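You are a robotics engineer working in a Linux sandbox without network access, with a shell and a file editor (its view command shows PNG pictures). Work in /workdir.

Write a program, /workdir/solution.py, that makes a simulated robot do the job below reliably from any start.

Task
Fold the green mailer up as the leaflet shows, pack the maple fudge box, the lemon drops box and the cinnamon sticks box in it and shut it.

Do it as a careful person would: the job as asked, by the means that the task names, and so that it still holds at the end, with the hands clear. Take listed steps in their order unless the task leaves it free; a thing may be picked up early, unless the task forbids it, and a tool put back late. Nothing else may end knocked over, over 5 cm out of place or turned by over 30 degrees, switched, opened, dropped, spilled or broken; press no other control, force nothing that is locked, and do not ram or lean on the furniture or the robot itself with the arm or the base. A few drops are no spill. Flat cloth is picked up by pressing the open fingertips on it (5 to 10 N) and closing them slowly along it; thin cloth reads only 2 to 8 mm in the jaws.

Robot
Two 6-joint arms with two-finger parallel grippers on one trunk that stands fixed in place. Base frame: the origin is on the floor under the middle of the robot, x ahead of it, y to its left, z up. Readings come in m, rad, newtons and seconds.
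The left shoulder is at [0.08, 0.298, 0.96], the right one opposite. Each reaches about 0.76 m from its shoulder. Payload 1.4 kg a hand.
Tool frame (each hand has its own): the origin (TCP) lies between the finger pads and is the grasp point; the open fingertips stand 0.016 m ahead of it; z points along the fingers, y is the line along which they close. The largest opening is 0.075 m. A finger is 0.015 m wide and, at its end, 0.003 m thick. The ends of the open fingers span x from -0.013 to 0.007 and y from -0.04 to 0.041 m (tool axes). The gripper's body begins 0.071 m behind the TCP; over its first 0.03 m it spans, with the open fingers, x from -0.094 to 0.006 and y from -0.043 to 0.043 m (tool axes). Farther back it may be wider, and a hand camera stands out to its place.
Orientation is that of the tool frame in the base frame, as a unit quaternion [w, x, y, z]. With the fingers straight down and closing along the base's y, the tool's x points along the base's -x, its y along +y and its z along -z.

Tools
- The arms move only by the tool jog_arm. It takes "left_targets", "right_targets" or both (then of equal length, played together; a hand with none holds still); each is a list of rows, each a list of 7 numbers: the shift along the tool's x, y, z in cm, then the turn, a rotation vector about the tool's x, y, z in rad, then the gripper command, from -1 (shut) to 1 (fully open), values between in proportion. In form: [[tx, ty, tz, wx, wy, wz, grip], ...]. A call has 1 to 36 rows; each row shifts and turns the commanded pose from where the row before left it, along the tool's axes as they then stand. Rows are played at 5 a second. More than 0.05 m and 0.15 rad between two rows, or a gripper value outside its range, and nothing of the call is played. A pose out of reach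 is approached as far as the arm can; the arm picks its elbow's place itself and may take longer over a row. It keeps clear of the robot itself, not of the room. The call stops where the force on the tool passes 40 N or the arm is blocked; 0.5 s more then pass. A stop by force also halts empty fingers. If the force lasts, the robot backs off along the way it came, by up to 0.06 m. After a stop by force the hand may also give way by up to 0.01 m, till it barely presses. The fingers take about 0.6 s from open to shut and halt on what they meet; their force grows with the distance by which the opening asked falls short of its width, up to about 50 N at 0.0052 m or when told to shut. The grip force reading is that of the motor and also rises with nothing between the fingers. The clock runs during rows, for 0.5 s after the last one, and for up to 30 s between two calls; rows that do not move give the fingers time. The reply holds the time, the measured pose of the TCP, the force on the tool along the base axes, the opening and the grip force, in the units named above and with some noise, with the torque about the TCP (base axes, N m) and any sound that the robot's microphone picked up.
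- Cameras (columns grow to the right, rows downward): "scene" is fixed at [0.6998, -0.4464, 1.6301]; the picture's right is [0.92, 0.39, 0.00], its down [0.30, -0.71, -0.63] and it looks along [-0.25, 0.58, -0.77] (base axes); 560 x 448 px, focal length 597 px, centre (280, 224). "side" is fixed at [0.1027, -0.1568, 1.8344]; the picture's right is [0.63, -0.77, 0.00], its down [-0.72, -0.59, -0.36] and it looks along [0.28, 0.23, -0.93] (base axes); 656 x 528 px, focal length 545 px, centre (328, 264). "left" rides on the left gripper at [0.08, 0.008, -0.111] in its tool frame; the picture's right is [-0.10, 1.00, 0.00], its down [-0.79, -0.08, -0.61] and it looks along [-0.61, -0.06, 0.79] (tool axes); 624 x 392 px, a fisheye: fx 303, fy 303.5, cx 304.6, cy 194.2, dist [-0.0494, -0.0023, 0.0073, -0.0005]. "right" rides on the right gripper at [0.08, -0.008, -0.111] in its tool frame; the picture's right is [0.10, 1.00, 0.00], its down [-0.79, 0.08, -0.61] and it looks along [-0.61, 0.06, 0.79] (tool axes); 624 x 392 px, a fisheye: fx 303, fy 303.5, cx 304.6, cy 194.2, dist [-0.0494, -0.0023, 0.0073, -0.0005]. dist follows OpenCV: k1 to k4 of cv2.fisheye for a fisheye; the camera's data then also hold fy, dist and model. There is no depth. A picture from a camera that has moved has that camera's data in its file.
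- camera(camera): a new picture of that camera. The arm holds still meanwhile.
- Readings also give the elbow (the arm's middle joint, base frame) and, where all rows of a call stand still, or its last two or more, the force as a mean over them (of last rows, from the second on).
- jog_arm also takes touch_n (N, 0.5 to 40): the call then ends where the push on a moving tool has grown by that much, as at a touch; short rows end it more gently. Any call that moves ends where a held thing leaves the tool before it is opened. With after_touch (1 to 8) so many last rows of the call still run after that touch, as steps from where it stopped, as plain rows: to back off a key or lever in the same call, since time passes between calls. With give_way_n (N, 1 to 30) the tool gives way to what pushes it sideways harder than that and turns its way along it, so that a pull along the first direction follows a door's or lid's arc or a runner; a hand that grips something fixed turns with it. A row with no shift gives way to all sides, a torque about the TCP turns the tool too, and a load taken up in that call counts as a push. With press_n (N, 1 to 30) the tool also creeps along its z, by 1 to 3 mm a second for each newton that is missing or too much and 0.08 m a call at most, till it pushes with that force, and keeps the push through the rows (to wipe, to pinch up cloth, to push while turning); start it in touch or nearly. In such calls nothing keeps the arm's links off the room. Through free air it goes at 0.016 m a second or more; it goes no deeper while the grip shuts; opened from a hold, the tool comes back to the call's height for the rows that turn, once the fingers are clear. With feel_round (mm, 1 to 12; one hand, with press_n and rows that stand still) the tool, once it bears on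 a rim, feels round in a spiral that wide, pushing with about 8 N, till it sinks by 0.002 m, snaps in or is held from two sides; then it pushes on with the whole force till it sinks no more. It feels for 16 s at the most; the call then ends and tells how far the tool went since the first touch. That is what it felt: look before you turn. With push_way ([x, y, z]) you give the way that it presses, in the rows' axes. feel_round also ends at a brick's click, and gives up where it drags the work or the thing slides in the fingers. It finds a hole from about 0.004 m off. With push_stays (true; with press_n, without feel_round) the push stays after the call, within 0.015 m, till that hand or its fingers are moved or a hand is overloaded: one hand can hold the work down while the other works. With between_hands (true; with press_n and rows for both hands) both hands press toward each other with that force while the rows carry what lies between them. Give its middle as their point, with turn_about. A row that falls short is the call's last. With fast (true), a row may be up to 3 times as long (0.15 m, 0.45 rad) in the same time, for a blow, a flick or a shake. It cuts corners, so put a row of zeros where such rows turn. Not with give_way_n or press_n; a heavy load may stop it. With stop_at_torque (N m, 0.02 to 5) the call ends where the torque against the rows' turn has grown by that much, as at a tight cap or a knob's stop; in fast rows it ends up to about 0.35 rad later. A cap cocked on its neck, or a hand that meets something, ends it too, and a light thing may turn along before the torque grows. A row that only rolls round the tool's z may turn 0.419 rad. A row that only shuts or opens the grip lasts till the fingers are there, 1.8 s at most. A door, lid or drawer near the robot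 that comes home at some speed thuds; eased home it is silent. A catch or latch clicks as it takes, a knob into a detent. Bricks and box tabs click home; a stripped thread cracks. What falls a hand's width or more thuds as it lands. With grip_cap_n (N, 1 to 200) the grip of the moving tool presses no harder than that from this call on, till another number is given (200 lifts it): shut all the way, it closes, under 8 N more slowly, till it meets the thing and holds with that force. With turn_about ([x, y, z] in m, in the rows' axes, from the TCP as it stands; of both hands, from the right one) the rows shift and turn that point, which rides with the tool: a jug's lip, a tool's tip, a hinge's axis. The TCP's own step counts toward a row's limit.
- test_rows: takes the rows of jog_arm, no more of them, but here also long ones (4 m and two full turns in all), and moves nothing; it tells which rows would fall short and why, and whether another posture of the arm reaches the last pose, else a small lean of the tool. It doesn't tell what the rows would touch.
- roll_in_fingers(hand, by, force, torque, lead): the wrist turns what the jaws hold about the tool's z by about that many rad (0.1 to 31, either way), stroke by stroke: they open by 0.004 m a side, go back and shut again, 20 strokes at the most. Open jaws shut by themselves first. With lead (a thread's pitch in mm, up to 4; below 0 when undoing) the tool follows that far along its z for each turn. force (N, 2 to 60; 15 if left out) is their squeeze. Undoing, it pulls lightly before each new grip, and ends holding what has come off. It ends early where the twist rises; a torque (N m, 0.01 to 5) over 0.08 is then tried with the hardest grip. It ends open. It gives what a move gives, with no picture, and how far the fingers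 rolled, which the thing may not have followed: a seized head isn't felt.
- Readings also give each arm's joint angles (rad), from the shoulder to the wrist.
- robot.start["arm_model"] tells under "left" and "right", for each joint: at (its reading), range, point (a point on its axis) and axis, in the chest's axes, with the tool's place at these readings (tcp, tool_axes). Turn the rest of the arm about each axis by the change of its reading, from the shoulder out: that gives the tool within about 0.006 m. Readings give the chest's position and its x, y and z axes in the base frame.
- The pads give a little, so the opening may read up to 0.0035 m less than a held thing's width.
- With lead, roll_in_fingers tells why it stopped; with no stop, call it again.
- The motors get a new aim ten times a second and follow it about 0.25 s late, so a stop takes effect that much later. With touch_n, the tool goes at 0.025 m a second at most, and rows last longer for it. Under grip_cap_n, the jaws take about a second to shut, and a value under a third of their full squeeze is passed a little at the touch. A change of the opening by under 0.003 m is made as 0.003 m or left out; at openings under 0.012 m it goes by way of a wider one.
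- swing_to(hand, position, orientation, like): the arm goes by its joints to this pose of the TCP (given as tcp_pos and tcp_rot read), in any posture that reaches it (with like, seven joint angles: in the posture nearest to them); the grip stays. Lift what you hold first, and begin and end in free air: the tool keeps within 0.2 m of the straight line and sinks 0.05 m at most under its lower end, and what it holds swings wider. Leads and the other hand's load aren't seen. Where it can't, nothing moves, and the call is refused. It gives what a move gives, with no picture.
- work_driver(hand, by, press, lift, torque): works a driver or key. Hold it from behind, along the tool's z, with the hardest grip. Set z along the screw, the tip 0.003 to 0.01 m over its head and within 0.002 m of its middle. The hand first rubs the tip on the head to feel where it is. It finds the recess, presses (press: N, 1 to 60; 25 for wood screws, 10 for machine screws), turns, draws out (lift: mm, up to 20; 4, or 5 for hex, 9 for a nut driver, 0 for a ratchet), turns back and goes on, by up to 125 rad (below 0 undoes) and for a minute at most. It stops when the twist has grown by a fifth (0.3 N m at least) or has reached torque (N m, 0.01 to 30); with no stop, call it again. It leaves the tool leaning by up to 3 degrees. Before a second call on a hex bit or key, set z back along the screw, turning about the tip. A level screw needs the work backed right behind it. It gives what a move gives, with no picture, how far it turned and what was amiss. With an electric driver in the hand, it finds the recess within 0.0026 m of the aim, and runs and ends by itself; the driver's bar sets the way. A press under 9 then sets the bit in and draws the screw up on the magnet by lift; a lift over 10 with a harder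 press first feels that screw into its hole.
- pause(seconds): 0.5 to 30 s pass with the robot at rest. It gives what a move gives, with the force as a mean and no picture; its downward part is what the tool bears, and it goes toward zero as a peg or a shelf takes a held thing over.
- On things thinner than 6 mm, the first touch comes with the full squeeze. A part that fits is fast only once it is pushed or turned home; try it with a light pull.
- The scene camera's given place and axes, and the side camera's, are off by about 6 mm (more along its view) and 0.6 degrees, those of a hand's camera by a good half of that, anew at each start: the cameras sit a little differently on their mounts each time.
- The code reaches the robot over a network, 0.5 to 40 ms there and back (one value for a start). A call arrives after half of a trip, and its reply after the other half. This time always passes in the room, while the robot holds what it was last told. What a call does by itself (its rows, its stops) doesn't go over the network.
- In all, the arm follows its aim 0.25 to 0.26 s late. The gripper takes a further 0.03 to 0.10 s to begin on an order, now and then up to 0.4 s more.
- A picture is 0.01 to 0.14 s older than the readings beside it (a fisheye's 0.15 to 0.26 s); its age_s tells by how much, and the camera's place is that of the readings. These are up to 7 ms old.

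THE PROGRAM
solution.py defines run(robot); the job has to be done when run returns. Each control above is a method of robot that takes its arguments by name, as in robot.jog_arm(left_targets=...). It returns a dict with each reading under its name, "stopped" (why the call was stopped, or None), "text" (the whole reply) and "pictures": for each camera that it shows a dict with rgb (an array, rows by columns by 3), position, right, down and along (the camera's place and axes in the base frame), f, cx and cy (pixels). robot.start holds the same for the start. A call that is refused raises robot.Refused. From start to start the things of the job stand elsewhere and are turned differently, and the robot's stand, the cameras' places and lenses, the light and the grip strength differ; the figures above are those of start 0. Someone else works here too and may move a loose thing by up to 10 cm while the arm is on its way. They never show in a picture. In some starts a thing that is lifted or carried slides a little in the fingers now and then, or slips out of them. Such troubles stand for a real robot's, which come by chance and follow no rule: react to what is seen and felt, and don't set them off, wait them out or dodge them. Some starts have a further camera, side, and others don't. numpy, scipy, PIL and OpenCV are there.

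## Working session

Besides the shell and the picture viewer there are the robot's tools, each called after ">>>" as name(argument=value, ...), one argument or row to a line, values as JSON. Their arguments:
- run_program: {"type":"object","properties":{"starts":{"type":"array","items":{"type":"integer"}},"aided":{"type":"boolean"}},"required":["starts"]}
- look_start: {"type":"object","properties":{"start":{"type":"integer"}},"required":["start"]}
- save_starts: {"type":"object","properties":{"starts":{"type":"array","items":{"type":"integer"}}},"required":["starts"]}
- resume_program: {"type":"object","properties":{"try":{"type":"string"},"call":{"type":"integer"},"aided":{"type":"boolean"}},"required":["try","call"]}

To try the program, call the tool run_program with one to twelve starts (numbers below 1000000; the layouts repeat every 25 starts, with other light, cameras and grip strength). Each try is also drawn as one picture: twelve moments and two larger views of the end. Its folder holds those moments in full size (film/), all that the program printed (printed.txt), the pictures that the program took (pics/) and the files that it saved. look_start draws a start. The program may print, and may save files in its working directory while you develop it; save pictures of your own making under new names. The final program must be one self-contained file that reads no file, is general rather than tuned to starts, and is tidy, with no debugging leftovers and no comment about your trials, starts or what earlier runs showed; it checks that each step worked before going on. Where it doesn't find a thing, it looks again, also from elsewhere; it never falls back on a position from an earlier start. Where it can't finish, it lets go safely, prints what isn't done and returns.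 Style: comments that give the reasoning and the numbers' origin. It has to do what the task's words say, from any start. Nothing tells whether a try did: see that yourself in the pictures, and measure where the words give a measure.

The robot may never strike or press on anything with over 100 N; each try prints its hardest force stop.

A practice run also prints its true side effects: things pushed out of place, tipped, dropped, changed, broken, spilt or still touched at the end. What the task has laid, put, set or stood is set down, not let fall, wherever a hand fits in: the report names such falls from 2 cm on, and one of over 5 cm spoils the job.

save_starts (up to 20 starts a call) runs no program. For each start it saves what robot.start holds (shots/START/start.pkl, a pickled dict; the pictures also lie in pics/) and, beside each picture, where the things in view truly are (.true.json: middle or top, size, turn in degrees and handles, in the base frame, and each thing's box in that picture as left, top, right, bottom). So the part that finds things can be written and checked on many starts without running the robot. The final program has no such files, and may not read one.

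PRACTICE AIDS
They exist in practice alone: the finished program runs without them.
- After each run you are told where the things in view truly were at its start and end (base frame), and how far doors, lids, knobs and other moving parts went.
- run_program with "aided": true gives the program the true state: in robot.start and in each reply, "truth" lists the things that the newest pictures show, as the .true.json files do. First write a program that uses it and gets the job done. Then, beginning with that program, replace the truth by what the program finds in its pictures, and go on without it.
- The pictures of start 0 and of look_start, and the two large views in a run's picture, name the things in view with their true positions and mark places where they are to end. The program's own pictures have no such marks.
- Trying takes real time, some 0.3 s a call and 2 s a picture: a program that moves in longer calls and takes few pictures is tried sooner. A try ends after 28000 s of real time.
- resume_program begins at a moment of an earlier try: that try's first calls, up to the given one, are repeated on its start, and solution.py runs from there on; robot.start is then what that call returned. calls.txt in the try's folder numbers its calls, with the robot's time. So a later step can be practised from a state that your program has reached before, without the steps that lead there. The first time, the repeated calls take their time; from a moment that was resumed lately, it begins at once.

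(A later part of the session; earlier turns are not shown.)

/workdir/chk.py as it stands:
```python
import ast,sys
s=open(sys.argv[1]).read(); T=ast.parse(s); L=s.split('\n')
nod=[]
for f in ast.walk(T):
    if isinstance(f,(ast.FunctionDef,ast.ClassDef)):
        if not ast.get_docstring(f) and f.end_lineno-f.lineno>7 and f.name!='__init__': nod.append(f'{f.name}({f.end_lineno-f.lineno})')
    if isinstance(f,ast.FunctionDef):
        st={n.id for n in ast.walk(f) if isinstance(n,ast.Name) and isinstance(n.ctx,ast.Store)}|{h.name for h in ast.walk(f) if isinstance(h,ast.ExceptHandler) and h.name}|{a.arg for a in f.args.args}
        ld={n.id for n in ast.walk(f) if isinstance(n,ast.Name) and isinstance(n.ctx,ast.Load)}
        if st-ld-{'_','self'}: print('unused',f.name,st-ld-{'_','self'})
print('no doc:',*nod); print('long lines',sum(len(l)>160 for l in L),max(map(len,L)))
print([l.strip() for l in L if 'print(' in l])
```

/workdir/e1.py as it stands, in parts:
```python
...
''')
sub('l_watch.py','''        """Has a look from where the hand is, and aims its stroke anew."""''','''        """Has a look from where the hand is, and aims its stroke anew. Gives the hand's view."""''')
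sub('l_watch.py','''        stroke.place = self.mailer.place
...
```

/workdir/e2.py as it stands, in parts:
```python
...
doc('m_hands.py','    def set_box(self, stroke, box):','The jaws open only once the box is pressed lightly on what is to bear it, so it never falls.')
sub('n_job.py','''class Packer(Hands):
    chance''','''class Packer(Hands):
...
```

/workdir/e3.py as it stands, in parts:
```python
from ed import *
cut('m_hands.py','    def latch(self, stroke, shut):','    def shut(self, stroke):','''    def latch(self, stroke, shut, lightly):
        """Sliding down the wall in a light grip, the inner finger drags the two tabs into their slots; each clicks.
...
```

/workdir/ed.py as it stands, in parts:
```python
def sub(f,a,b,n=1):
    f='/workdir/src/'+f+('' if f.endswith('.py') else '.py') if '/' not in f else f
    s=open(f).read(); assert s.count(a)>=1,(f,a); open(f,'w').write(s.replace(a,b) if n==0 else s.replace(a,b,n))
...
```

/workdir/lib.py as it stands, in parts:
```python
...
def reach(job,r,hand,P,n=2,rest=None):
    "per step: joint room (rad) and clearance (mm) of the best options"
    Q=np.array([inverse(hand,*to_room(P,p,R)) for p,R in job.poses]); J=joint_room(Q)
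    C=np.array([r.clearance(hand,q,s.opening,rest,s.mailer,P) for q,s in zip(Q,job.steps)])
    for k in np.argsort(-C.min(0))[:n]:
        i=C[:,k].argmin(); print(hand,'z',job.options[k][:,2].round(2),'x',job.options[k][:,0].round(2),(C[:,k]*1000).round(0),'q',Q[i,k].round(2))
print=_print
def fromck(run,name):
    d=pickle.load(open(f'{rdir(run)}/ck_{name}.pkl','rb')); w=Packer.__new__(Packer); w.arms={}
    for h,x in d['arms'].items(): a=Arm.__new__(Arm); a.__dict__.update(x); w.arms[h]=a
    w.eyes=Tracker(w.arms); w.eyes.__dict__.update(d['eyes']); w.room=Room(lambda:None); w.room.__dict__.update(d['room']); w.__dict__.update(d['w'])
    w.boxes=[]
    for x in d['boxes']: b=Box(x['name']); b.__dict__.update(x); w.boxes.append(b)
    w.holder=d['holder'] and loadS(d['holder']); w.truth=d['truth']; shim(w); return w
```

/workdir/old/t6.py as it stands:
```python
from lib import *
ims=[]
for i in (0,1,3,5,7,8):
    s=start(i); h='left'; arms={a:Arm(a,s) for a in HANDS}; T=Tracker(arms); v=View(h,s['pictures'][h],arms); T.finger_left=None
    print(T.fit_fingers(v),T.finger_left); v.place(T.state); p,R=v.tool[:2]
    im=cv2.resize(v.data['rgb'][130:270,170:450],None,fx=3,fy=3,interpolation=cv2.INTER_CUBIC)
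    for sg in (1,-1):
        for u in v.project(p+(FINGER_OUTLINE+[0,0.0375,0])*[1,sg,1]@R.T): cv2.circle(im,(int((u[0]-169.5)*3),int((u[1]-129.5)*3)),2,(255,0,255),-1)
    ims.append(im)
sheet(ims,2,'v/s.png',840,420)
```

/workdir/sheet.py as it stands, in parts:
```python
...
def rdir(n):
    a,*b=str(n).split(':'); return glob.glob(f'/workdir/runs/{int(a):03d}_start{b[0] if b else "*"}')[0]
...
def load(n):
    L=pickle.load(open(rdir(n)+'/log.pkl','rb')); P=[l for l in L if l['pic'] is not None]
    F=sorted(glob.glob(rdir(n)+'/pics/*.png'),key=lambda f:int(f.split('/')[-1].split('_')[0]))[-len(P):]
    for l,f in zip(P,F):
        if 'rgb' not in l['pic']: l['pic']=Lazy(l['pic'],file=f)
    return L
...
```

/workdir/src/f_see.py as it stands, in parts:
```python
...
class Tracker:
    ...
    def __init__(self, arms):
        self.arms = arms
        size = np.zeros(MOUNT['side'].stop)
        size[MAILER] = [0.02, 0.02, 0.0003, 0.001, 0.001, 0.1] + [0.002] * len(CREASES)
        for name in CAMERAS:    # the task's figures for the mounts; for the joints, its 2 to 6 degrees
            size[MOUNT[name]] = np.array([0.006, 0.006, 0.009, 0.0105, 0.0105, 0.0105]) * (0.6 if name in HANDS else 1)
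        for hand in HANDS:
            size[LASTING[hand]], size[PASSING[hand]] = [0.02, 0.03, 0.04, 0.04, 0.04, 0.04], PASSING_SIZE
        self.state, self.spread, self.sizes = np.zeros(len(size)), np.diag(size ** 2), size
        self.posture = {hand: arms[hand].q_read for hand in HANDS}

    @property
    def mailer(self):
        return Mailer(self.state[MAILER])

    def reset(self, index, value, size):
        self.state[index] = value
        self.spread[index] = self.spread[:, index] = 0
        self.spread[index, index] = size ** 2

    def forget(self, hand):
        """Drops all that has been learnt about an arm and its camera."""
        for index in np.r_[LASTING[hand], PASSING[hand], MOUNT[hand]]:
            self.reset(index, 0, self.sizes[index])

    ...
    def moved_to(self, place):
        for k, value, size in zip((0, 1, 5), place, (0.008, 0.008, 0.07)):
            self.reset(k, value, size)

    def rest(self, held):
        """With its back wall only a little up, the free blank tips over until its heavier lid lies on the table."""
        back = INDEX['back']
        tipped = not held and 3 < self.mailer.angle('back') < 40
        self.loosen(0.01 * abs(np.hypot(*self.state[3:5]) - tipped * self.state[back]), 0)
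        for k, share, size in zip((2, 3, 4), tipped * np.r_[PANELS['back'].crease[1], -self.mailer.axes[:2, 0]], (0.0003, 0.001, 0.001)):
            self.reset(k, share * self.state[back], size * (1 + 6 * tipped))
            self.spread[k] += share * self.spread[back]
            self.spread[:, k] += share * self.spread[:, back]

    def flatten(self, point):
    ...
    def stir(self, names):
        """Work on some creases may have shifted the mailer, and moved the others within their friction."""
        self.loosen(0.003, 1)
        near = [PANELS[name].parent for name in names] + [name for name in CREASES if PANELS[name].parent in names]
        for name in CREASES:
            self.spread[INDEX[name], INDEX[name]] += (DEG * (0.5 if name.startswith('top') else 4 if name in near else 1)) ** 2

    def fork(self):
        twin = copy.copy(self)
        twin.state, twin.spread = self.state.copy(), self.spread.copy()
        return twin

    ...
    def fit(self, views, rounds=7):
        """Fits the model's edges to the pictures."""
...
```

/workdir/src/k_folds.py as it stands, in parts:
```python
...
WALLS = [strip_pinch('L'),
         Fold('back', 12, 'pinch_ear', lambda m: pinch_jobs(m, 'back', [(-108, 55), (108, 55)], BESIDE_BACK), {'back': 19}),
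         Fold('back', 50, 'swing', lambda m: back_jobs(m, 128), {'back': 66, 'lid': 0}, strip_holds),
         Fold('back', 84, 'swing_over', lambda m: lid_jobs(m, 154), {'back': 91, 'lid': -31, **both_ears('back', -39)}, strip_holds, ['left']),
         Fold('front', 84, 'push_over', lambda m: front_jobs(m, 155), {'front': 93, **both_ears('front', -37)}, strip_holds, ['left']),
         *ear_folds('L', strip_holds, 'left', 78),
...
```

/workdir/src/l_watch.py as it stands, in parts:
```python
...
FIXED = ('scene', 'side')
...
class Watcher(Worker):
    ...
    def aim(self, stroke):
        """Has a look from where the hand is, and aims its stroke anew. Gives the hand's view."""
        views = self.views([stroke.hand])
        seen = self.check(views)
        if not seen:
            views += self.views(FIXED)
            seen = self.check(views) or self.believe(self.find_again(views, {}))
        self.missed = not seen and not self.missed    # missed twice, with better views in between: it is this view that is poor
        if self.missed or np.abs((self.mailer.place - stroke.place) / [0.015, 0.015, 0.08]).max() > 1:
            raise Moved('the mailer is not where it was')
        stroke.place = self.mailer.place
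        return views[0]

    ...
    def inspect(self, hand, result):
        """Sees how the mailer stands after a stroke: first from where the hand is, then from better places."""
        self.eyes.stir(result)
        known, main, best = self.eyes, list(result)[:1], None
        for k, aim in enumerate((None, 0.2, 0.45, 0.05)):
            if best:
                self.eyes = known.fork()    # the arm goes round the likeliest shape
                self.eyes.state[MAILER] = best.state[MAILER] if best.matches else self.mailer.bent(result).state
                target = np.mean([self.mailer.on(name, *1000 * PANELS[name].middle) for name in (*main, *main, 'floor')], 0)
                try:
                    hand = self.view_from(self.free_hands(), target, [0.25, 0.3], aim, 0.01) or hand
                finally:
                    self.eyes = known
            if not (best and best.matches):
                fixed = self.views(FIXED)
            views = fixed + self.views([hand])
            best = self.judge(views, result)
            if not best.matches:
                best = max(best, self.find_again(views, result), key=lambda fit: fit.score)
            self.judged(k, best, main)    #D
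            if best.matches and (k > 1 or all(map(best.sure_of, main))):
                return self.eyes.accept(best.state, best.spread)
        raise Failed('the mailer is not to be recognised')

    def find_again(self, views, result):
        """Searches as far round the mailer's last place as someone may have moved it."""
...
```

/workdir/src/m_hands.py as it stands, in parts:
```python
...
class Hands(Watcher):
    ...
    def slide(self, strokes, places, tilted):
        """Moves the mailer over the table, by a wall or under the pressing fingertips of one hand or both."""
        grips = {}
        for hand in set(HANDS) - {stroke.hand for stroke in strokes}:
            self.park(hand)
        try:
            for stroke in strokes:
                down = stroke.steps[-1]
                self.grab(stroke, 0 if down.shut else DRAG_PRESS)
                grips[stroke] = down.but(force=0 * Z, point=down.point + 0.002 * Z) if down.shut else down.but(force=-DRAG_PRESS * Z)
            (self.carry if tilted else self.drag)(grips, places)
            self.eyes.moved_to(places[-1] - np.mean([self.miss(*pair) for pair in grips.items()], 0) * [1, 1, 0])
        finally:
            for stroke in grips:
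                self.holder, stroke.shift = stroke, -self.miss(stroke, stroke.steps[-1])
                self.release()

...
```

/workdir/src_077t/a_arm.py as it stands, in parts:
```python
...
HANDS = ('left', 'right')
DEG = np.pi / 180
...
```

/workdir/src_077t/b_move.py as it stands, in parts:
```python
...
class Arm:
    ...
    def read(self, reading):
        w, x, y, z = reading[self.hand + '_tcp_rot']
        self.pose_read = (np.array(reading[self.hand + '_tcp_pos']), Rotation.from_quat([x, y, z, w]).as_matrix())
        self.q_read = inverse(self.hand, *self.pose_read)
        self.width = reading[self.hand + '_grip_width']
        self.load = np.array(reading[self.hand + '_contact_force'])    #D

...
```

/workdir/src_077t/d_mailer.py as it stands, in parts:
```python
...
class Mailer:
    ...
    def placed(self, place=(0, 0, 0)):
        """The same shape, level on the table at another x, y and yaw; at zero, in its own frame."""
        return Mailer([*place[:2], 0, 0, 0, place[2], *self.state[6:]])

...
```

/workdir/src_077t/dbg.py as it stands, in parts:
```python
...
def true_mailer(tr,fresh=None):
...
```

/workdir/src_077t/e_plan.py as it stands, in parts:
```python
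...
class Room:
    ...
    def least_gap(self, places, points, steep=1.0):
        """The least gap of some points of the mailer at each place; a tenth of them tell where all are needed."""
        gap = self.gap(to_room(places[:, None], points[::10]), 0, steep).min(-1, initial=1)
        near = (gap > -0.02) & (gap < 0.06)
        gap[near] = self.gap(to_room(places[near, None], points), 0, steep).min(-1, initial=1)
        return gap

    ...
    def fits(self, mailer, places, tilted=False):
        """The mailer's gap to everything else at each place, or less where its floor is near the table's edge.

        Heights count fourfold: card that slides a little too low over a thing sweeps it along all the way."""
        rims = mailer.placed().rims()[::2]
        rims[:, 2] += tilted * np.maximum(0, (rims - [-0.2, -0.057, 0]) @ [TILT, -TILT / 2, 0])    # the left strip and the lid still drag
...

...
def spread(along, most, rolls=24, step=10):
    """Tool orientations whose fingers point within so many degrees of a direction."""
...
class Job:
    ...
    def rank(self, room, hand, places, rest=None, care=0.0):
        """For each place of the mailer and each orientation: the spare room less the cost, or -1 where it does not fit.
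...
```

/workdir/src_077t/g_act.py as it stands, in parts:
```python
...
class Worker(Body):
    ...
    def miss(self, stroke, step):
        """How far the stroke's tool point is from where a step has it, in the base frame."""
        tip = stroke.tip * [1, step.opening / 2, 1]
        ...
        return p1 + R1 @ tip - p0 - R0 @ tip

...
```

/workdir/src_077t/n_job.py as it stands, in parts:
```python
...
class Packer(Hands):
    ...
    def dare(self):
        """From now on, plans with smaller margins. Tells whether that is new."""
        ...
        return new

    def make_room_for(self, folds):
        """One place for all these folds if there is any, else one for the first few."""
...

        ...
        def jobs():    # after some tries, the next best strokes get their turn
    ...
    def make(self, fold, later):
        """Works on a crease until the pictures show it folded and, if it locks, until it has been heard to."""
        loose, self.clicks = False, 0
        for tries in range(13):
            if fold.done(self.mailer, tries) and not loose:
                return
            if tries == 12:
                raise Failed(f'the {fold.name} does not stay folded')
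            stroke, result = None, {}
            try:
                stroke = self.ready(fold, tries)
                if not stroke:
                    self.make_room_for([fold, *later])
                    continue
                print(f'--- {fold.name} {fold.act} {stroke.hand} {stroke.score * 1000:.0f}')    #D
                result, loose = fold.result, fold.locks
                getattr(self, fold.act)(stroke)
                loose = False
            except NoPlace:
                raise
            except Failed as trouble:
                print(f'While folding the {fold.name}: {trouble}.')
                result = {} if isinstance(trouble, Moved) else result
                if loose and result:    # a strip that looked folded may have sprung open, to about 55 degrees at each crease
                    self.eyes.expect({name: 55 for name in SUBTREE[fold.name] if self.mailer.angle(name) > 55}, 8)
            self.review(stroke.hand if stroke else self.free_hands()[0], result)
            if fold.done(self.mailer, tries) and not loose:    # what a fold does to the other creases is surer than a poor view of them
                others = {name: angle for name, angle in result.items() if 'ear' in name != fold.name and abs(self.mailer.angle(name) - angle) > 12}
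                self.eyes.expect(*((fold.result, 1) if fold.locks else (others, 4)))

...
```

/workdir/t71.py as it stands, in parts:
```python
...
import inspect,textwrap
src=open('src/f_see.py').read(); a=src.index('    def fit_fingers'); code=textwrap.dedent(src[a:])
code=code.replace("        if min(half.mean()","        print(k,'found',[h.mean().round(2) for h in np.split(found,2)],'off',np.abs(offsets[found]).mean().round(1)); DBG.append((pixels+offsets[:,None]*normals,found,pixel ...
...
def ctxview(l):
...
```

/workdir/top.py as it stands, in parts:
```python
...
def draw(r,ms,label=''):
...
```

```bash
cd /workdir && sed -n 1,42p src/e_plan.py | grep -v "^$" | head -24; grep -n "class Job" -A75 src/e_plan.py; grep -n "def pinch_jobs" -A32 src/h_jobs.py; grep -n "def placed" -A8 src/d_mailer.py; cat top.py | head -30
```

```text
# ---------------------------------------------------------------- planning
# The trunk's plate, the two arm mounts and the mast: test_rows refuses poses within about
# 0.02 m of these boxes. The plate itself, as the pictures show it, is thicker; flat card fits under it.
TRUNK = [((-0.1, -0.42, 0.81), (0.148, 0.42, 0.85)), ((0.01, 0.255, 0.85), (0.105, 0.345, 1.0)),
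         ((0.01, -0.345, 0.85), (0.105, -0.255, 1.0)), ((-0.1, -0.05, 0.85), (0.04, 0.05, 1.8))]
PLATE = (-0.1, -0.44, 0.788), (0.152, 0.44, 0.862)
ROOMY = 0.012    # more spare room than this is no better
DARING = 0.0035    # the part of each margin that may be given up where nothing fits otherwise
TILT = 0.14    # rad; carried by its front wall with the right side up by this, the blank clears the boxes on their board
def finger_gap(local, opening):
    """Distance from points in tool axes to the nearer finger, below zero inside it."""
    depth = TIP - local[..., 2]
    out = np.abs(local[..., 1]) - opening / 2
    thick, back = (np.interp(depth, FIN[:, 0] / 1000, FIN[:, k] / 1000) for k in (1, 2))
    return np.max([-depth, depth - 0.085, local[..., 0] - 0.006, 0.72 * (back - local[..., 0]), -out, 0.95 * (out - thick)], 0)
def hand_room(p, R, opening, mailer, touch=()):
    """Spare room (m) between tool poses and the mailer or the table; what is meant to be touched counts as roomy."""
    centres, tips = p[:, None] + HAND_BALLS[:, :3] @ np.swapaxes(R, -1, -2), finger_points(p, R, opening)
    spare = [(centres[..., 2] - HAND_BALLS[:, 3]).min(-1) - TABLE - 0.004,
             tips[..., 2].min(-1) - TABLE + 0.014 * ('table' in touch)]
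    rail = p[:, None] + RAIL_POINTS @ np.swapaxes(R, -1, -2)
    spare.append(rail[..., 2].min(-1) - TABLE - 0.002)
    if mailer is not None:
        spare += [(mailer.gap(centres, PANELS) - HAND_BALLS[:, 3]).min(-1) - 0.002, mailer.gap(rail, PANELS).min(-1)]
207:class Job:
208-    """A stroke in the mailer's own frame, with those hand orientations that fit the mailer's shape."""
209-
210-    def __init__(self, steps, options, tips, cost=0, tip_first=()):
211-        tips, cost = np.broadcast_to(tips, (len(options), 3)), cost + np.zeros(len(options))
212-        for step in tip_first:    # here the fingertip itself should push, not the finger's side
213-            p, R = step.pose(options, tips)
214-            cost = cost + 0.5 * np.linalg.norm(p + (R @ (tips * [1, step.opening / 2, 1])[..., None])[..., 0] - step.point, axis=1)
215-        alive, spare = np.flatnonzero(cost < 0.012), np.full(len(options), ROOMY)
216-        for step in steps[::-1]:
217-            if len(alive):
218-                spare[alive] = np.minimum(spare[alive], hand_room(*step.pose(options[alive], tips[alive]), step.opening, step.mailer, step.touch))
219-                alive = alive[spare[alive] > -0.003]
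220-        alive = alive[spare[alive] > min(0, spare[alive].max(initial=-1) - 0.002)]    # if none is clear of the card, it may be grazed
221-        self.kept, self.offered = alive, len(options)
222-        self.steps, self.options, self.tips, self.cost, self.spare = steps, options[alive], tips[alive], cost[alive], spare[alive]
223-        self.poses = [step.pose(self.options, self.tips) for step in steps]
224-
225-    @functools.cached_property
226-    def swept(self):
227-        """Points 0.008 m apart on the way of the card's moving edges."""
228-        states = [step.mailer.state for step in self.steps if step.mailer]
229-        way = [state for a, b in zip(states, states[1:]) for state in np.linspace(a, b, 2 + int(np.abs(b - a).max() / 0.08))]
230-        rims = np.array([Mailer(state).rims() for state in way] or [np.zeros((0, 3))])
231-        points = rims[:, np.linalg.norm(rims - rims[0], axis=2).max(0) > 0.01].reshape(-1, 3)
232-        return points[np.unique(np.round(points / 0.008), axis=0, return_index=True)[1]]
233-
234-    def rank(self, room, hand, places, rest=None, care=0.0):
235-        """For each place of the mailer and each orientation: the spare room less the cost, or -1 where it does not fit.
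236-
237-        With care, the arm's room counts for more than that of the fingers, which is the same at all places."""
238-        if places.ndim > 1 and len(places) > 1 and len(places) * len(self.spare) > 20000:    # in parts, to save memory
239-            return np.vstack([self.rank(room, hand, part, rest, care) for part in np.array_split(places, 2)])
240-        shape = places.shape[:-1] + self.spare.shape
241-        at, k = (index.ravel() for index in np.indices((places.size // 3, len(self.spare))))
242-        places, spare, score = places.reshape(-1, 3)[at], np.full(len(k), ROOMY), np.full(len(k), -1.0)
243-        alive = np.arange(len(k))
244-        for thorough, (step, (p, R)) in itertools.product((False, True), list(zip(self.steps, self.poses))):
245-            if len(alive):
246-                q = inverse(hand, *to_room(places[alive], p[k[alive]], R[k[alive]]))
247-                left = np.minimum(0.12 * (joint_room(q) - 0.03), 0.04 * (q[:, 2] - 0.55)) + room.daring    # a bent elbow aims better
248-                if thorough:
249-                    left = np.minimum(left, room.clearance(hand, q, step.opening, rest, step.mailer, places[alive], 0.02))
250-                if thorough and step.force.any():    # a push is asked for as a pose beyond the true one, and the trunk's guard goes by that
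251-                    aim = np.clip(q + step.force[2] * jacobian(hand, q)[:, 2] / STIFFNESS, Q_LOW + 0.2, Q_HIGH - 0.2)
252-                    left = np.minimum(left, room.bare().clearance(hand, aim, step.opening, guard=0.02, table=0))
253-                if step.force.any():    # fingers press only where the table is
254-                    for side in (-0.5, 0.5):
255-                        tip = step.point + side * step.opening * R[k[alive], :, 1] * (self.tips[k[alive], 1:2] == 0)
256-                        left = np.minimum(left, room.inland(to_room(places[alive], tip)) - 0.008)
257-                spare[alive] = np.minimum(spare[alive], left)
258-                alive = alive[spare[alive] > 0]
259-        _, first, same = np.unique(at[alive], return_index=True, return_inverse=True)
260-        spare[alive] = np.minimum(spare[alive], room.least_gap(places[alive[first]], self.swept)[same] - 0.004)
261-        alive = alive[spare[alive] > 0]
262-        score[alive] = np.minimum(spare[alive], self.spare[k[alive]]) - self.cost[k[alive]] - care * (ROOMY - spare[alive])
263-        return score.reshape(shape)
264-
265-
266-def offered_ranks(job, room, hand, places):
267-    """A job's ranks in the order of the orientations that it was offered."""
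268-    score = np.full(places.shape[:-1] + (job.offered,), -1.0)
269-    score[..., job.kept] = job.rank(room, hand, places)
270-    return score
271-
272-
273-class Stroke:
274-    """A job, with the hand and the orientation chosen for it."""
275-
276-    def __init__(self, job, hand, k, score, place):
277-        self.job, self.hand, self.score, self.place = job, hand, score, place
278-        self.steps, self.R, self.tip = job.steps, job.options[k], job.tips[k]
279-        self.shift = np.zeros(3)    # corrects for where the arm was found to be
280-        self.press = PINCH_PRESS    # the most that a pinch may press with
281-
282-    def pose(self, step):
29:def pinch_jobs(m, name, spots, touch, over=False):
30-    """One fingertip stands on a crease, the other takes the panel's edge; the hand then rolls about the crease."""
31-    way, hinge = PANELS[name].way, PANELS[name].axis
32-    options = turn(-hinge * 2.3 * DEG) @ family(way, (-8, 0, 8), [0])    # the outer tip is lower by the card's thickness
33-    tips = finger_tips(options, -way) + lowest_corner(options)
34-    jobs = []
35-    for x, y in spots:
36-        anchor = m.at(x, y, 3)
37-        steps = [Step(anchor, 0.068, m.bent({name: a}), touch, swing=turn(hinge * a * DEG), force=-force * Z)
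38-                 for a, force in ((0, PINCH_PRESS), (PINCH_ROLL / 2, 11), (PINCH_ROLL, 10))]
39-        if over:    # the panel ends between the shut jaws, and is folded on from there
40-            steps += [Step(anchor - 0.002 * way, CARD, m.bent({name: 90 + OVER_ROLL}), touch, swing=turn(hinge * OVER_ROLL * DEG), force=-8 * Z),
41-                      Step(anchor - 0.006 * way, 0.04, m.bent({name: 80}), touch, back=0.085)]
42-        else:
43-            steps += [Step(anchor + 0.03 * Z - 0.02 * way, FULL_OPEN, m.bent({name: kept(PINCH_ROLL)}), swing=steps[-1].swing)]
44-        jobs.append(Job([Step(anchor + 0.025 * Z, FULL_OPEN, m), *steps], options, tips, 0.0003 * np.abs(options[:, :, 2] @ hinge) / DEG))
45-    return jobs
46-
47-
48-LEVEL_TIPS = np.concatenate([family(turn(a * DEG * Z) @ X, range(-40, 41, 10), [0]) for a in range(0, 180, 15)])
49-
50-
51-def press_jobs(m, spots, hover=50):
52-    """Both fingertips press a flat part of the card on the table."""
53-    flat = [name for name in PANELS if m.face(name)[2] > 0.99 and m.on(name, *1000 * PANELS[name].middle)[2] < TABLE + 0.008]
54-    return [Job([Step(m.at(x, y, hover), 0.07, m), Step(m.at(x, y, 3), 0.07, m, (*flat, 'table'), force=-18 * Z)],
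55-                LEVEL_TIPS, SHUT_TIP + lowest_corner(LEVEL_TIPS), 0.00005 * from_upright(LEVEL_TIPS)) for x, y in spots]
56-
57-
58-def hold_jobs(m, s):
59-    """The far end of a side strip is out of the other hand's way. On a tipped blank, it stands high."""
60-    return press_jobs(m.bent({'inner L': 0, 'inner R': 0, 'top L': 0, 'top R': 0}), [(s * 200, 0), (s * 190, 15)], 80)
61-
87:    def placed(self, place=(0, 0, 0)):
88-        """The same shape, level on the table at another x, y and yaw; at zero, in its own frame."""
89-        return Mailer([*place[:2], 0, 0, 0, place[2], *self.state[6:]])
90-
91-    def at(self, x, y, z):
92-        """A point given in mm from the floor's middle, z from the table."""
93-        return self.origin + self.axes @ [x, y, z] / 1000
94-
95-    def on(self, name, x, y, z=0):
from feas import *
def px(p): return (int(250-p[1]*420),int(400-p[0]*420))
def draw(r,ms,label=''):
    im=np.full((420,470,3),255,np.uint8)
    for lo,hi in TRUNK: cv2.rectangle(im,px(lo),px(hi),(120,120,120),1)
    for o,R,lo,hi in r.blocks.values():
        pts=np.array([px(o+R@np.array(c)) for c in itertools.product(*zip(lo,hi))]); cv2.polylines(im,[cv2.convexHull(pts)],True,(200,100,0),1)
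    for p,w in r.edges: a=np.cross(w,Z); cv2.line(im,px(p-2*a),px(p+2*a),(150,80,40),1)
    for m,c in zip(ms,[(0,150,0),(255,0,0),(0,0,255),(255,0,255)]):
        for n,P in PANELS.items(): R,t=m.frames[n]; cv2.polylines(im,[np.array([px(t+R@q) for q in P.corners])],True,c,1)
    cv2.putText(im,label,(5,15),0,.5,(0,0,0)); return im
if __name__=='__main__':
    ims=[]
    for i,G in ((13,[.30,.19,-89]),(15,[.33,.22,-94]),(19,[.30,.19,-89]),(2,[.33,.15,-94]),(0,[.34,.25,-92]),(7,[.34,.2,-92])):
        r=room_of(truth(i)); m=FLAT.placed(r.cleared); ims.append(draw(r,[m,m.placed(np.array(G)*[1,1,DEG]).bent({'front':73})],str(i)))
    cv2.imwrite('v/s.png',np.vstack([np.hstack(ims[:3]),np.hstack(ims[3:])])[...,::-1])
```

```bash
cd /workdir && cat > t75.py <<'E'
from lib import *
src=open('top.py').read(); exec(src[src.index('def px'):src.index('if __name__')])
ims=[]
for run in ('78:102','77:77'):
    w=fromck(run,'A1'); a=fromck(run,'A'); print(run,w.mailer.place,a.mailer.place,w.room.daring)
    ims.append(cv2.resize(draw(w.room,[a.mailer,w.mailer,w.mailer.placed(np.array([.324,.095,-46*DEG]))],run)[30:420,20:330],None,fx=2,fy=2))
    J=WALLS[1].jobs(w.mailer.placed())
    for P in (w.mailer.place,np.array([.273,.245,-99*DEG]),np.array([.278,.261,-102*DEG]),np.array([.30,.20,-100*DEG]),np.array([.32,.14,-102*DEG])):
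        print(' place',P.round(3),'fits',(w.room.fits(w.mailer,P[None])*1000).round())
        for j in J:
            for h in HANDS:
                r=j.rank(w.room,h,P).max()
                if h=='left' or r>-1: print('  ',j.steps[1].point.round(2)[0],round(r*1000,1),end=' '); reach(j,w.room,h,P,1)
cv2.imwrite('v/s.png',np.hstack(ims)[...,::-1])
E
OMP_NUM_THREADS=1 python t75.py
```

```text
78:102 [0.293 0.245 -1.592] [0.3178 0.1919 0.04317] 0.0035
 place [0.293 0.245 -1.592] fits [-13]
   -0.11 -1000.0 left z [0.14 -0.04 -0.99] x [0.99 0.01 0.14] [29 19 55 33 28] q [0.33 0.63 1.94 0.66 -0.12 1.21]
   0.11 -1000.0 left z [0 -0.04 -1] x [-1 0 0] [70 53 80 48 55] q [-0.87 0.46 2.56 -0.51 0.59 -0.92]
 place [0.273 0.245 -1.728] fits [8]
   -0.11 2.0 left z [0.14 -0.04 -0.99] x [0.99 0.01 0.14] [40 29 63 38 34] q [0.29 0.62 1.95 0.67 -0.11 1.12]
   0.11 2.0 left z [0.14 -0.04 -0.99] x [-0.99 -0.01 -0.14] [87 76 73 24 26] q [-0.92 0.38 2.8 -0.79 0.42 -1.03]
 place [0.278 0.261 -1.78] fits [4]
   -0.11 0.1 left z [0 -0.04 -1] x [1 0 0] [36 26 60 37 34] q [0.26 0.61 1.94 0.63 0.02 1.11]
   0.11 0.1 left z [0 -0.04 -1] x [-1 0 0] [90 72 75 20 27] q [-0.93 0.39 2.79 -0.72 0.51 -1.04]
 place [0.3 0.2 -1.745] fits [-34]
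   -0.11 -1000.0 left z [0.14 -0.04 -0.99] x [0.99 0.01 0.14] [51 41 70 38 32] q [0.38 0.2 2.78 -0.53 -0.53 1.14]
   0.11 -1000.0 left z [0.14 -0.04 -0.99] x [-0.99 -0.01 -0.14] [46 37 59 40 50] q [-0.67 0.71 1.73 0.67 -0.14 -1.07]
 place [0.32 0.14 -1.78] fits [-62]
   -0.11 -1000.0 left z [0.14 -0.04 -0.99] x [0.99 0.01 0.14] [76 65 70 43 35] q [0.1 0.25 2.76 -0.64 -0.36 1.35]
   0.11 -1000.0 left z [0 -0.04 -1] x [1 0 0] [10 -2 2 4 0] q [-0.62 0.8 1.58 0.8 -0.02 1.98]
77:77 [0.2949 0.2724 -1.826] [0.3127 0.1922 0.004343] 0.0
 place [0.295 0.272 -1.826] fits [2]
   -0.11 -1000.0 left z [-0.14 -0.04 -0.99] x [0.99 -0.01 -0.14] [38 28 63 36 32] q [0.2 0.62 1.89 0.61 0.14 1.11]
   0.11 -1000.0 left z [0 -0.04 -1] x [-1 0 0] [87 70 71 20 17] q [-0.9 0.13 2.86 -0.57 0.46 -1.1]
 place [0.273 0.245 -1.728] fits [13]
   -0.11 7.7 left z [0.14 -0.04 -0.99] x [0.99 0.01 0.14] [48 37 66 34 31] q [0.63 0.18 2.77 -0.36 -0.67 0.92]
   0.11 -1000.0 left z [0.14 -0.04 -0.99] x [-0.99 -0.01 -0.14] [86 74 70 17 19] q [-0.92 0.38 2.8 -0.79 0.42 -1.03]
 place [0.278 0.261 -1.78] fits [15]
   -0.11 8.7 left z [0 -0.04 -1] x [1 0 0] [44 34 68 34 30] q [0.62 0.17 2.77 -0.43 -0.57 0.94]
   0.11 0.5 left z [0 -0.04 -1] x [-1 0 0] [88 69 69 13 20] q [-0.93 0.39 2.79 -0.72 0.51 -1.04]
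 place [0.3 0.2 -1.745] fits [-31]
   -0.11 -1000.0 left z [0.14 -0.04 -0.99] x [0.99 0.01 0.14] [59 48 66 35 29] q [0.38 0.2 2.78 -0.53 -0.53 1.14]
   0.11 -1000.0 left z [0.14 -0.04 -0.99] x [-0.99 -0.01 -0.14] [44 35 58 33 43] q [-0.95 0.46 2.59 -0.66 0.42 -1.03]
 place [0.32 0.14 -1.78] fits [-63]
   -0.11 -1000.0 left z [0.14 -0.04 -0.99] x [0.99 0.01 0.14] [76 69 66 40 32] q [0.1 0.25 2.76 -0.64 -0.36 1.35]
   0.11 -1000.0 left z [0.14 -0.04 -0.99] x [-0.99 -0.01 -0.14] [9 -5 15 43 56] q [-0.76 0.88 1.41 0.81 -0.14 -1.02]
```

View /workdir/v/s.png

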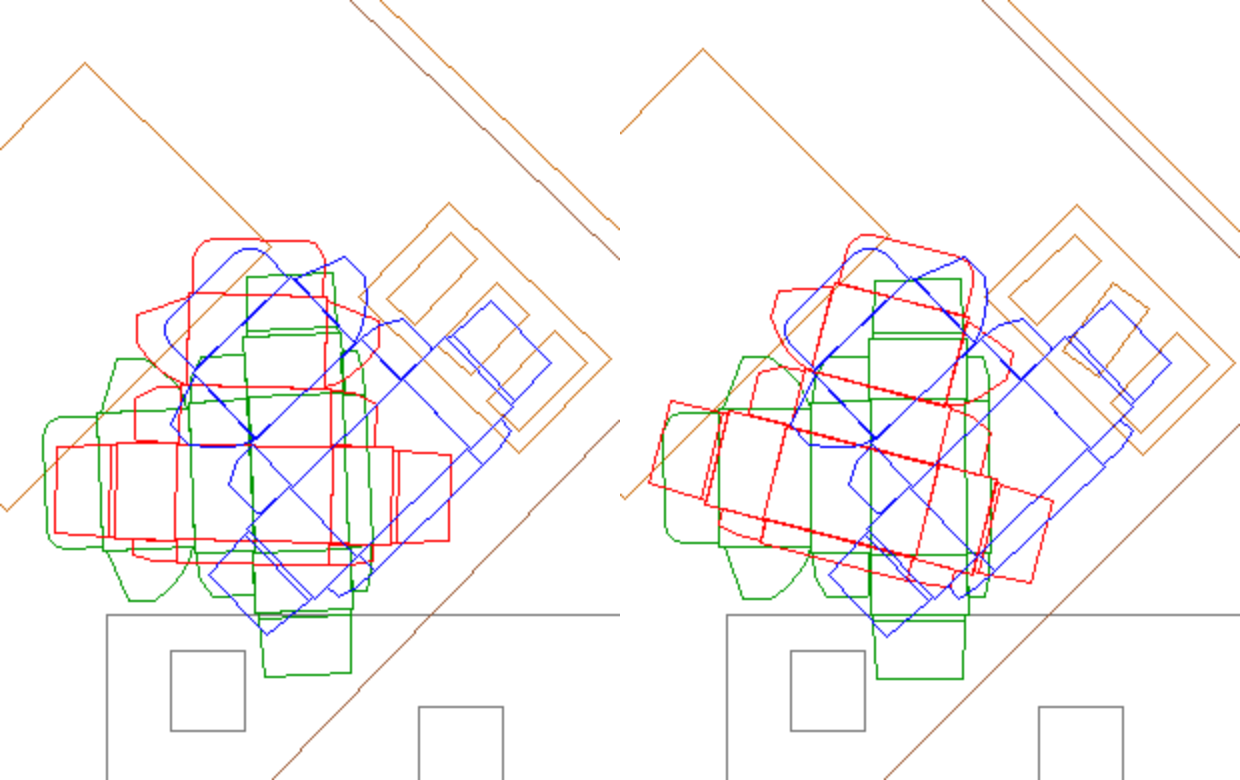

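```bash
cd /workdir && python - <<'E'
from ed import *
sub('e_plan.py',"""room.least_gap(places[alive[first]], self.swept)[same] - 0.004)
""","""room.least_gap(places[alive[first]], self.swept)[same] - 0.004 + 3 * room.daring)    # card may brush things
""")
sub('f_see.py',"""        self.posture = {hand: arms[hand].q_read for hand in HANDS}
""","""        self.posture = {hand: arms[hand].q_read for hand in HANDS}
        self.propped = False    # the blank may lie askew, with its right side on the board or the boxes
""")
sub('f_see.py',"""            self.reset(k, share * self.state[back], size * (1 + 6 * tipped))
            self.spread[k] += share * self.spread[back]
            self.spread[:, k] += share * self.spread[:, back]
""","""            self.reset(k, share * self.state[back], size * (1 + 6 * tipped + 40 * self.propped))
            self.spread[k] += share * self.spread[back]
            self.spread[:, k] += share * self.spread[:, back]
        if self.propped:
            self.stir(['top L', 'top R'])
""")
sub('m_hands.py',"""            self.eyes.moved_to(places[-1] - np.mean([self.miss(*pair) for pair in grips.items()], 0) * [1, 1, 0])
""","""            self.eyes.moved_to(places[-1] - np.mean([self.miss(*pair) for pair in grips.items()], 0) * [1, 1, 0])
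            self.eyes.propped = bool(tilted and self.room.fits(self.mailer, places[-1:])[0] < 0)
""")
sub('n_job.py',"""        loose, self.clicks = False, 0
""","""        loose, moved, self.clicks = False, False, 0
""")
sub('n_job.py',"""                    self.make_room_for([fold, *later])
                    continue
""","""                    if not (moved and self.dare()):    # a place that was chosen for this very fold can lack but little
                        self.make_room_for([fold, *later])
                    moved = True
                    continue
""")
E
cat > t76.py <<'E'
from t71 import *
for run,ns in (('78:102',(234,351,356,371)),('77:77',None)):
    L=[l for l in load(run) if l['pic'] is not None and 'ctx' in l]
    if ns is None:
        import re; ns=[int(x) for x in re.findall(r'(\d+) see0 \S+ NO',open(rdir(run)+'/notes.txt').read())][:2]
    for n in ns:
        i=[k for k,l in enumerate(L) if l['n']==n][0]; part=[L[i]]+[l for l in L[max(i-3,0):i] if l['kw']['camera'] in FIXED][-2:]
        for pr in (False,True):
            T,v=ctxview(L[i]); V=[v]+[ctxview(l)[1] for l in part[1:]]; T.propped=pr; T.rest(None); f=T.fit(V); t=true_mailer(dict(L[i]['truth']))
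            print(run,n,pr,f.matches,f.found.sum(),len(f.found),round(f.score),((f.state[:2]-t.state[:2])*1000).round(),(f.state[2:5]*1000).round(),round((f.state[5]-t.yaw)/DEG,1),L[i]['truth']['green mailer']['tilt'])
E
OMP_NUM_THREADS=1 python t76.py
```

```text
78:102 234 False False 375 543 93 [-15 8] [0 -2 -1] 0.1 3
78:102 234 True True 486 554 420 [-11 6] [6 -34 -34] 0.6 3
78:102 351 False False 192 500 -294 [-27 14] [0 -1 0] -0.8 6
78:102 351 True True 405 463 346 [-10 7] [15 -71 -56] 0.8 6
78:102 356 False False 190 484 -272 [-27 14] [0 -1 0] -1.0 6
78:102 356 True True 430 470 386 [-10 7] [15 -72 -55] 0.7 6
78:102 371 False False 142 443 -308 [-28 13] [0 -1 -1] -0.6 6
78:102 371 True True 391 425 356 [-10 7] [16 -71 -55] 0.7 6
77:77 221 False False 301 433 65 [-22 7] [0 -2 -1] -0.2 3
77:77 221 True True 386 436 336 [-11 6] [8 -45 -27] 0.7 3
77:77 241 False False 234 355 38 [-26 7] [0 -1 -1] -0.2 3
77:77 241 True True 319 355 276 [-12 6] [7 -46 -28] 0.7 3
```

```bash
cd /workdir && python - <<'E'
from ed import *
sub('f_see.py',"""        self.propped = False    # the blank may lie askew, with its right side on the board or the boxes
""","")
sub('f_see.py',"size * (1 + 6 * tipped + 40 * self.propped))","size * (1 + 6 * tipped))")
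sub('f_see.py',"""        if self.propped:
            self.stir(['top L', 'top R'])
""","""
    def askew(self):
        \"\"\"A twin for a blank that may lie with one side on the board or the boxes, and so some 5 degrees off level.\"\"\"
        twin = self.fork()
        twin.stir(['top L', 'top R'])
        for k, size in ((2, 0.012), (3, 0.04), (4, 0.04)):
            twin.reset(k, 0, size)
        return twin
""")
sub('m_hands.py',"""            self.eyes.propped = bool(tilted and self.room.fits(self.mailer, places[-1:])[0] < 0)
""","")
sub('l_watch.py',"""                best = max(best, self.find_again(views, result), key=lambda fit: fit.score)
""","""                best = max(best, self.find_again(views, result), key=lambda fit: fit.score)
            if not best.matches and not result:
                best = self.eyes.askew().fit(views)
""")
E
sed -i 's/T.propped=pr; T.rest(None); f=T.fit(V)/T.rest(None); f=(T.askew() if pr else T).fit(V)/' t76.py; OMP_NUM_THREADS=1 python t76.py | grep True; cat mk.sh; cat x_run.py; cat mkf.py
```

```text
78:102 234 True True 486 554 420 [-11 6] [6 -34 -33] 0.6 3
78:102 351 True True 405 463 346 [-10 7] [15 -71 -56] 0.8 6
78:102 356 True True 430 470 385 [-10 7] [15 -72 -55] 0.7 6
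78:102 371 True True 391 425 356 [-10 7] [16 -71 -55] 0.7 6
77:77 221 True True 386 436 336 [-11 6] [8 -45 -27] 0.7 3
77:77 241 True True 319 355 276 [-12 6] [7 -46 -28] 0.7 3
# usage: mk.sh exp.py [run:start/ckpt ...]
cd /workdir; cat src/[a-w]_*.py src/dbg.py $1 > solution.py; shift
for s in "$@"; do D=$(python -c "from sheet import rdir;print(rdir('${s%/*}'))"); echo "CK.append('$(base64 -w0 $D/ck_${s#*/}.pkl)')" >> solution.py; echo $(basename $D) $(grep "CKPT ${s#*/} " $D/notes.txt); done
python -c "import ast;ast.parse(open('solution.py').read())"
def verr(w,st):
    t=tm(w.robot); m=Mailer(st[MAILER]); fr=LOG[-1]['fresh']; ab=lambda n:n.replace('front ear ','fe').replace('back ear ','be').replace(' ','')
    return str(((m.place-t.place)*[1e3,1e3,1/DEG]).round())+' '+' '.join(f"{ab(n)}:{t.angle(n):.0f}>{m.angle(n):.0f}" for n in CREASES if abs(t.angle(n)-m.angle(n))>4 and tname(n) in fr and n[:3]!='top')
def judged(w,k,f,main):
    if w.robot.truth: say(f"   {w.robot.n} see{k} {f.found.sum()}/{len(f.found)}{'' if f.matches else ' NO'}{'' if all(map(f.sure_of,main)) else ' ??'}",[f'{n} {f.state[INDEX[n]]/DEG:.0f}' for n in main],verr(w,f.state),'|',angs(w.robot))
    else: say(f"   {w.robot.n} see{k} {f.found.sum()}/{len(f.found)}{'' if f.matches else ' NO'}{'' if all(map(f.sure_of,main)) else ' ??'}",[f'{n} {f.state[INDEX[n]]/DEG:.0f}' for n in main])
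def aimed(w,box,score,p):
    if not w.robot.truth: return
    b=true_box(w.robot.truth,box.name); say('     aim',round(score,2),((p-b.place)[:2]*1000).round(1),round(((p[2]-b.place[2])/DEG+90)%180-90,1))
Watcher.judged,Watcher.aimed=judged,aimed
_check,_inspect,_locate=Watcher.check,Watcher.inspect,Watcher.locate
def check(w,views):
    h=views[0].name; rel=lambda:loc(w,w.arms[h].pose()[0]); b=rel(); ok=_check(w,views); say('   look',w.robot.n,h,len(views),'' if ok else 'NO MATCH',(rel()-b).round(0),verr(w,w.eyes.state) if w.robot.truth else ''); return ok
def inspect(w,hand,result):
    w.info=dict(before=w.eyes.state.copy(),result=result); _inspect(w,hand,result); w.info=None
def locate(w,box):
    w.info=dict(box=box.name); _locate(w,box); w.info=None
    if w.robot.truth: b=true_box(w.robot.truth,box.name); say('    ',w.robot.n,box.name,box.packed,'true',loc(w,np.r_[b.place[:2],b.bottom]),round((b.place[2]-w.mailer.yaw)/DEG),'tilt',w.robot.truth[box.name+' box']['tilt'],'err',((box.place-b.place)[:2]*1000).round())
Watcher.check,Watcher.inspect,Watcher.locate=check,inspect,locate
def main(w): whole(w)
# builds the final file: python mkf.py [out]
import glob,sys,ast,re
out=sys.argv[1] if len(sys.argv)>1 else 'solution.py'
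L=[]
for f in sorted(glob.glob('src/[a-w]_*.py')):
    L+=[l for l in open(f).read().split('\n')[:-1] if not l.endswith('#D') and 'self.note(' not in l]
s=open('src/head.txt').read()+'\n'.join(L)+'\n'
s=re.sub(r'\n\n\n+(    def )',r'\n\n\1',s); s=re.sub(r'\n{4,}','\n\n\n',s)
ast.parse(s); open(out,'w').write(s); print(len(s.split('\n')),'lines')
```

```bash
cd /workdir && for d in runs/078_start1{00,01,03,05,06,07,08,10,11} runs/077_*; do echo ${d#runs/} $(grep -E "^While|^Stopped|DARING| NO |NO MATCH|^survey|^calls" $d/notes.txt | sed -E 's/^Stopped: stopped in row [0-9]+ \((.).*\): (.{18}).*/[\1 \2]/; s/^While (folding|moving|packing) the //; s/ +look ([0-9]+).*NO MATCH.*/nm\1/; s/ +([0-9]+) see([0-9]).* NO .*/no\1/; s/np.float64//g; s/survey [0-9.]+ //; s/ wall.*//; s/the mailer is not where it was/MOVED/' | tr '\n' ';' | cut -c1-420); done
```

```text
078_start100 [(1.57), (2.38), (4.12)];nm797;nm840;nm877;nm1036;[l the held thing lef];calls 1126;
078_start101 [(1.25), (1.13), (3.56)];front: the edge has slipped out of the pinch.;front: the edge has slipped out of the pinch.;front: the edge has slipped out of the pinch.;back: the edge has slipped out of the pinch.;[l the force on the t];maple fudge box: it is not where it was.;nm963;lemon drops box: it is not where it was.;nm1113;calls 1343;
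078_start103 [(2.66), (2.09), (3.07)];[l the held thing lef];[l the force on the t];nm835;nm878;nm919;nm1074;[l the held thing lef];calls 1170;
078_start105 [(2.0), (2.7), (3.35)];nm769;nm809;calls 1104;
078_start106 [(2.18), (2.63), (3.57)];nm804;nm879;cinnamon sticks box: it is not where it was.;calls 1185;
078_start107 [(1.89), (1.56), (3.94)];inner R: the edge has slipped out of the pinch.;[r the arm was blocke];nm913;nm957;cinnamon sticks box: it is not where it was.;nm1175;calls 1270;
078_start108 [(2.22), (3.29), (4.01)];nm821;nm888;nm975;nm1112;calls 1203;
078_start110 [(2.32), (2.74), (3.78)];front: the edge has slipped out of the pinch.;[l the force on the t];nm883;lemon drops box: it is not where it was.;lemon drops box: a finger has come down on it.;nm962;nm1134;nm1192;calls 1284;
078_start111 [(1.35), (3.59), (3.89)];front: the edge has slipped out of the pinch.;front: the edge has slipped out of the pinch.;[r the force on the t];nm824;nm867;nm908;nm1016;nm1091;calls 1215;
077_start60 [(1.94), (3.54), (4.06)];nm103;[l the force on the t];[l the force on the t];inner L: the edge has slipped out of the pinch.;[l the force on the t];nm827;lemon drops box: it is not where it was.;calls 1230;
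077_start62 [(3.27), (3.24), (3.43)];nm797;nm1044;[l the held thing lef];calls 1136;
077_start67 [(2.23), (2.04), (4.21)];nm974;calls 1068;
077_start77 [(1.2), (1.73), (2.3)];[r the arm was blocke];[l the held thing lef];[l the held thing lef];no221;no226;no231;no236;While looking: the mailer is not to be recognised.;no241;no246;no251;mailer: MOVED.;[r the force on the t];[r the force on the t];nm997;nm1038;nm1079;nm1239;calls 1331;
077_start79 [(1.21), (3.21), (4.12)];front: the edge has slipped out of the pinch.;no478;[r the force on the t];nm835;nm874;nm915;calls 1204;
077_start83 [(2.18), (2.96), (3.75)];[r the force on the t];nm807;nm878;cinnamon sticks box: it is not where it was.;nm976;calls 1170;
077_start84 [(1.07), (1.58), (3.64)];back: the edge has slipped out of the pinch.;back: the edge has slipped out of the pinch.;[r the force on the t];nm845;nm884;nm928;calls 1238;
077_start86 [(0.97), (1.85), (3.71)];inner L: the edge has slipped out of the pinch.;back: the edge has slipped out of the pinch.;[r the force on the t];nm830;nm871;nm913;calls 1160;
077_start88 [(1.07), (1.74), (2.84)];nm40;[r the force on the t];maple fudge box: it is not where it was.;nm914;nm960;nm1002;calls 1247;
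077_start94 [(2.53), (2.07), (3.32)];nm979;lemon drops box: it is not where it was.;nm1039;cinnamon sticks box: it is not where it was.;nm1094;calls 1327;
077_start96 [(2.25), (1.76), (4.35)];[l the force on the t];[r the arm was blocke];[r the force on the t];nm886;nm926;nm968;nm1134;calls 1230;
077_start97 [(3.07), (2.81), (3.13)];[r the arm was blocke];front: the edge has slipped out of the pinch.;[l the held thing lef];[l the held thing lef];inner L: the edge has slipped out of the pinch.;nm843;calls 1155;
```

```bash
cd /workdir && (OMP_NUM_THREADS=1 PH=FA timeout 500 python t6.py 2 > v/a.txt 2>&1 &) ; OMP_NUM_THREADS=1 PH=FA timeout 500 python t6.py 4 16 > v/b.txt 2>&1; sleep 5; cut -c1-300 v/a.txt v/b.txt; python mkf.py v/final.py && python chk.py v/final.py && python lint.py v/final.py
```

```text
2 (0.24,0.21,-25) | F (0.32,0.17,7)R+L,g9 l12l2l12 4s | A (0.28,0.23,-97)L,L,TTg11n5 l12l4r10l9l-2 (0.34,0.13,-105)L,g10n3 l-0l-4l6l7 (0.32,0.25,-73)L,g19 l7 33s
4 (0.42,-0.14,-80) | F (0.38,0.02,-64)R+L,g16 l12l2r12 10s | A (0.36,-0.04,-104)L,g48 l10l9r10l5l11l-0l-4l10l8l3 20s
16 (0.32,0.30,-65) | F (0.33,0.22,-65)L,g15 l10l2l12 6s | A (0.33,0.24,-97)L,g13 l12l9r10l-2l5l-0l-4l5l7l4 20s
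2958 lines
no doc: cut_blank(18) rim_samples(13) Box(8) run(12) call(9) gap(9) pose(14) project(9) rays(8) look_round(8) release(8) go(10)
long lines 0 159
["print(f'While taking the camera round: {trouble}.')", "print(f'While putting the {box.name} box back: {trouble}.')", "print(f'While moving the mailer: {trouble}.')", "print(f'While looking: {trouble}.')", "print(f'While folding the {fold.name}: {trouble}.')", "print(f'While drawing the {box.name} box clear: {trouble}.')", "print(f'While packing the {box.name} box: {trouble}.')", "print(f'While taking the hands away: {trouble}.')", "print('The mailer is folded, packed and shut.')", 'print(f\'Stopped, since {trouble}. Not done: {", ".join(name for name, _ in steps)}.\')']
unknown self attrs {'chance'}
unused globals ['Panel', 'run']
unused methods []
unused attrs []
```

```bash
cd /workdir && sh mk.sh x_run.py && rm -rf src_079 && cp -r src src_079
df -h /workdir | tail -1
```

```text
/dev/vda        252G   20G   62G  25% /
```

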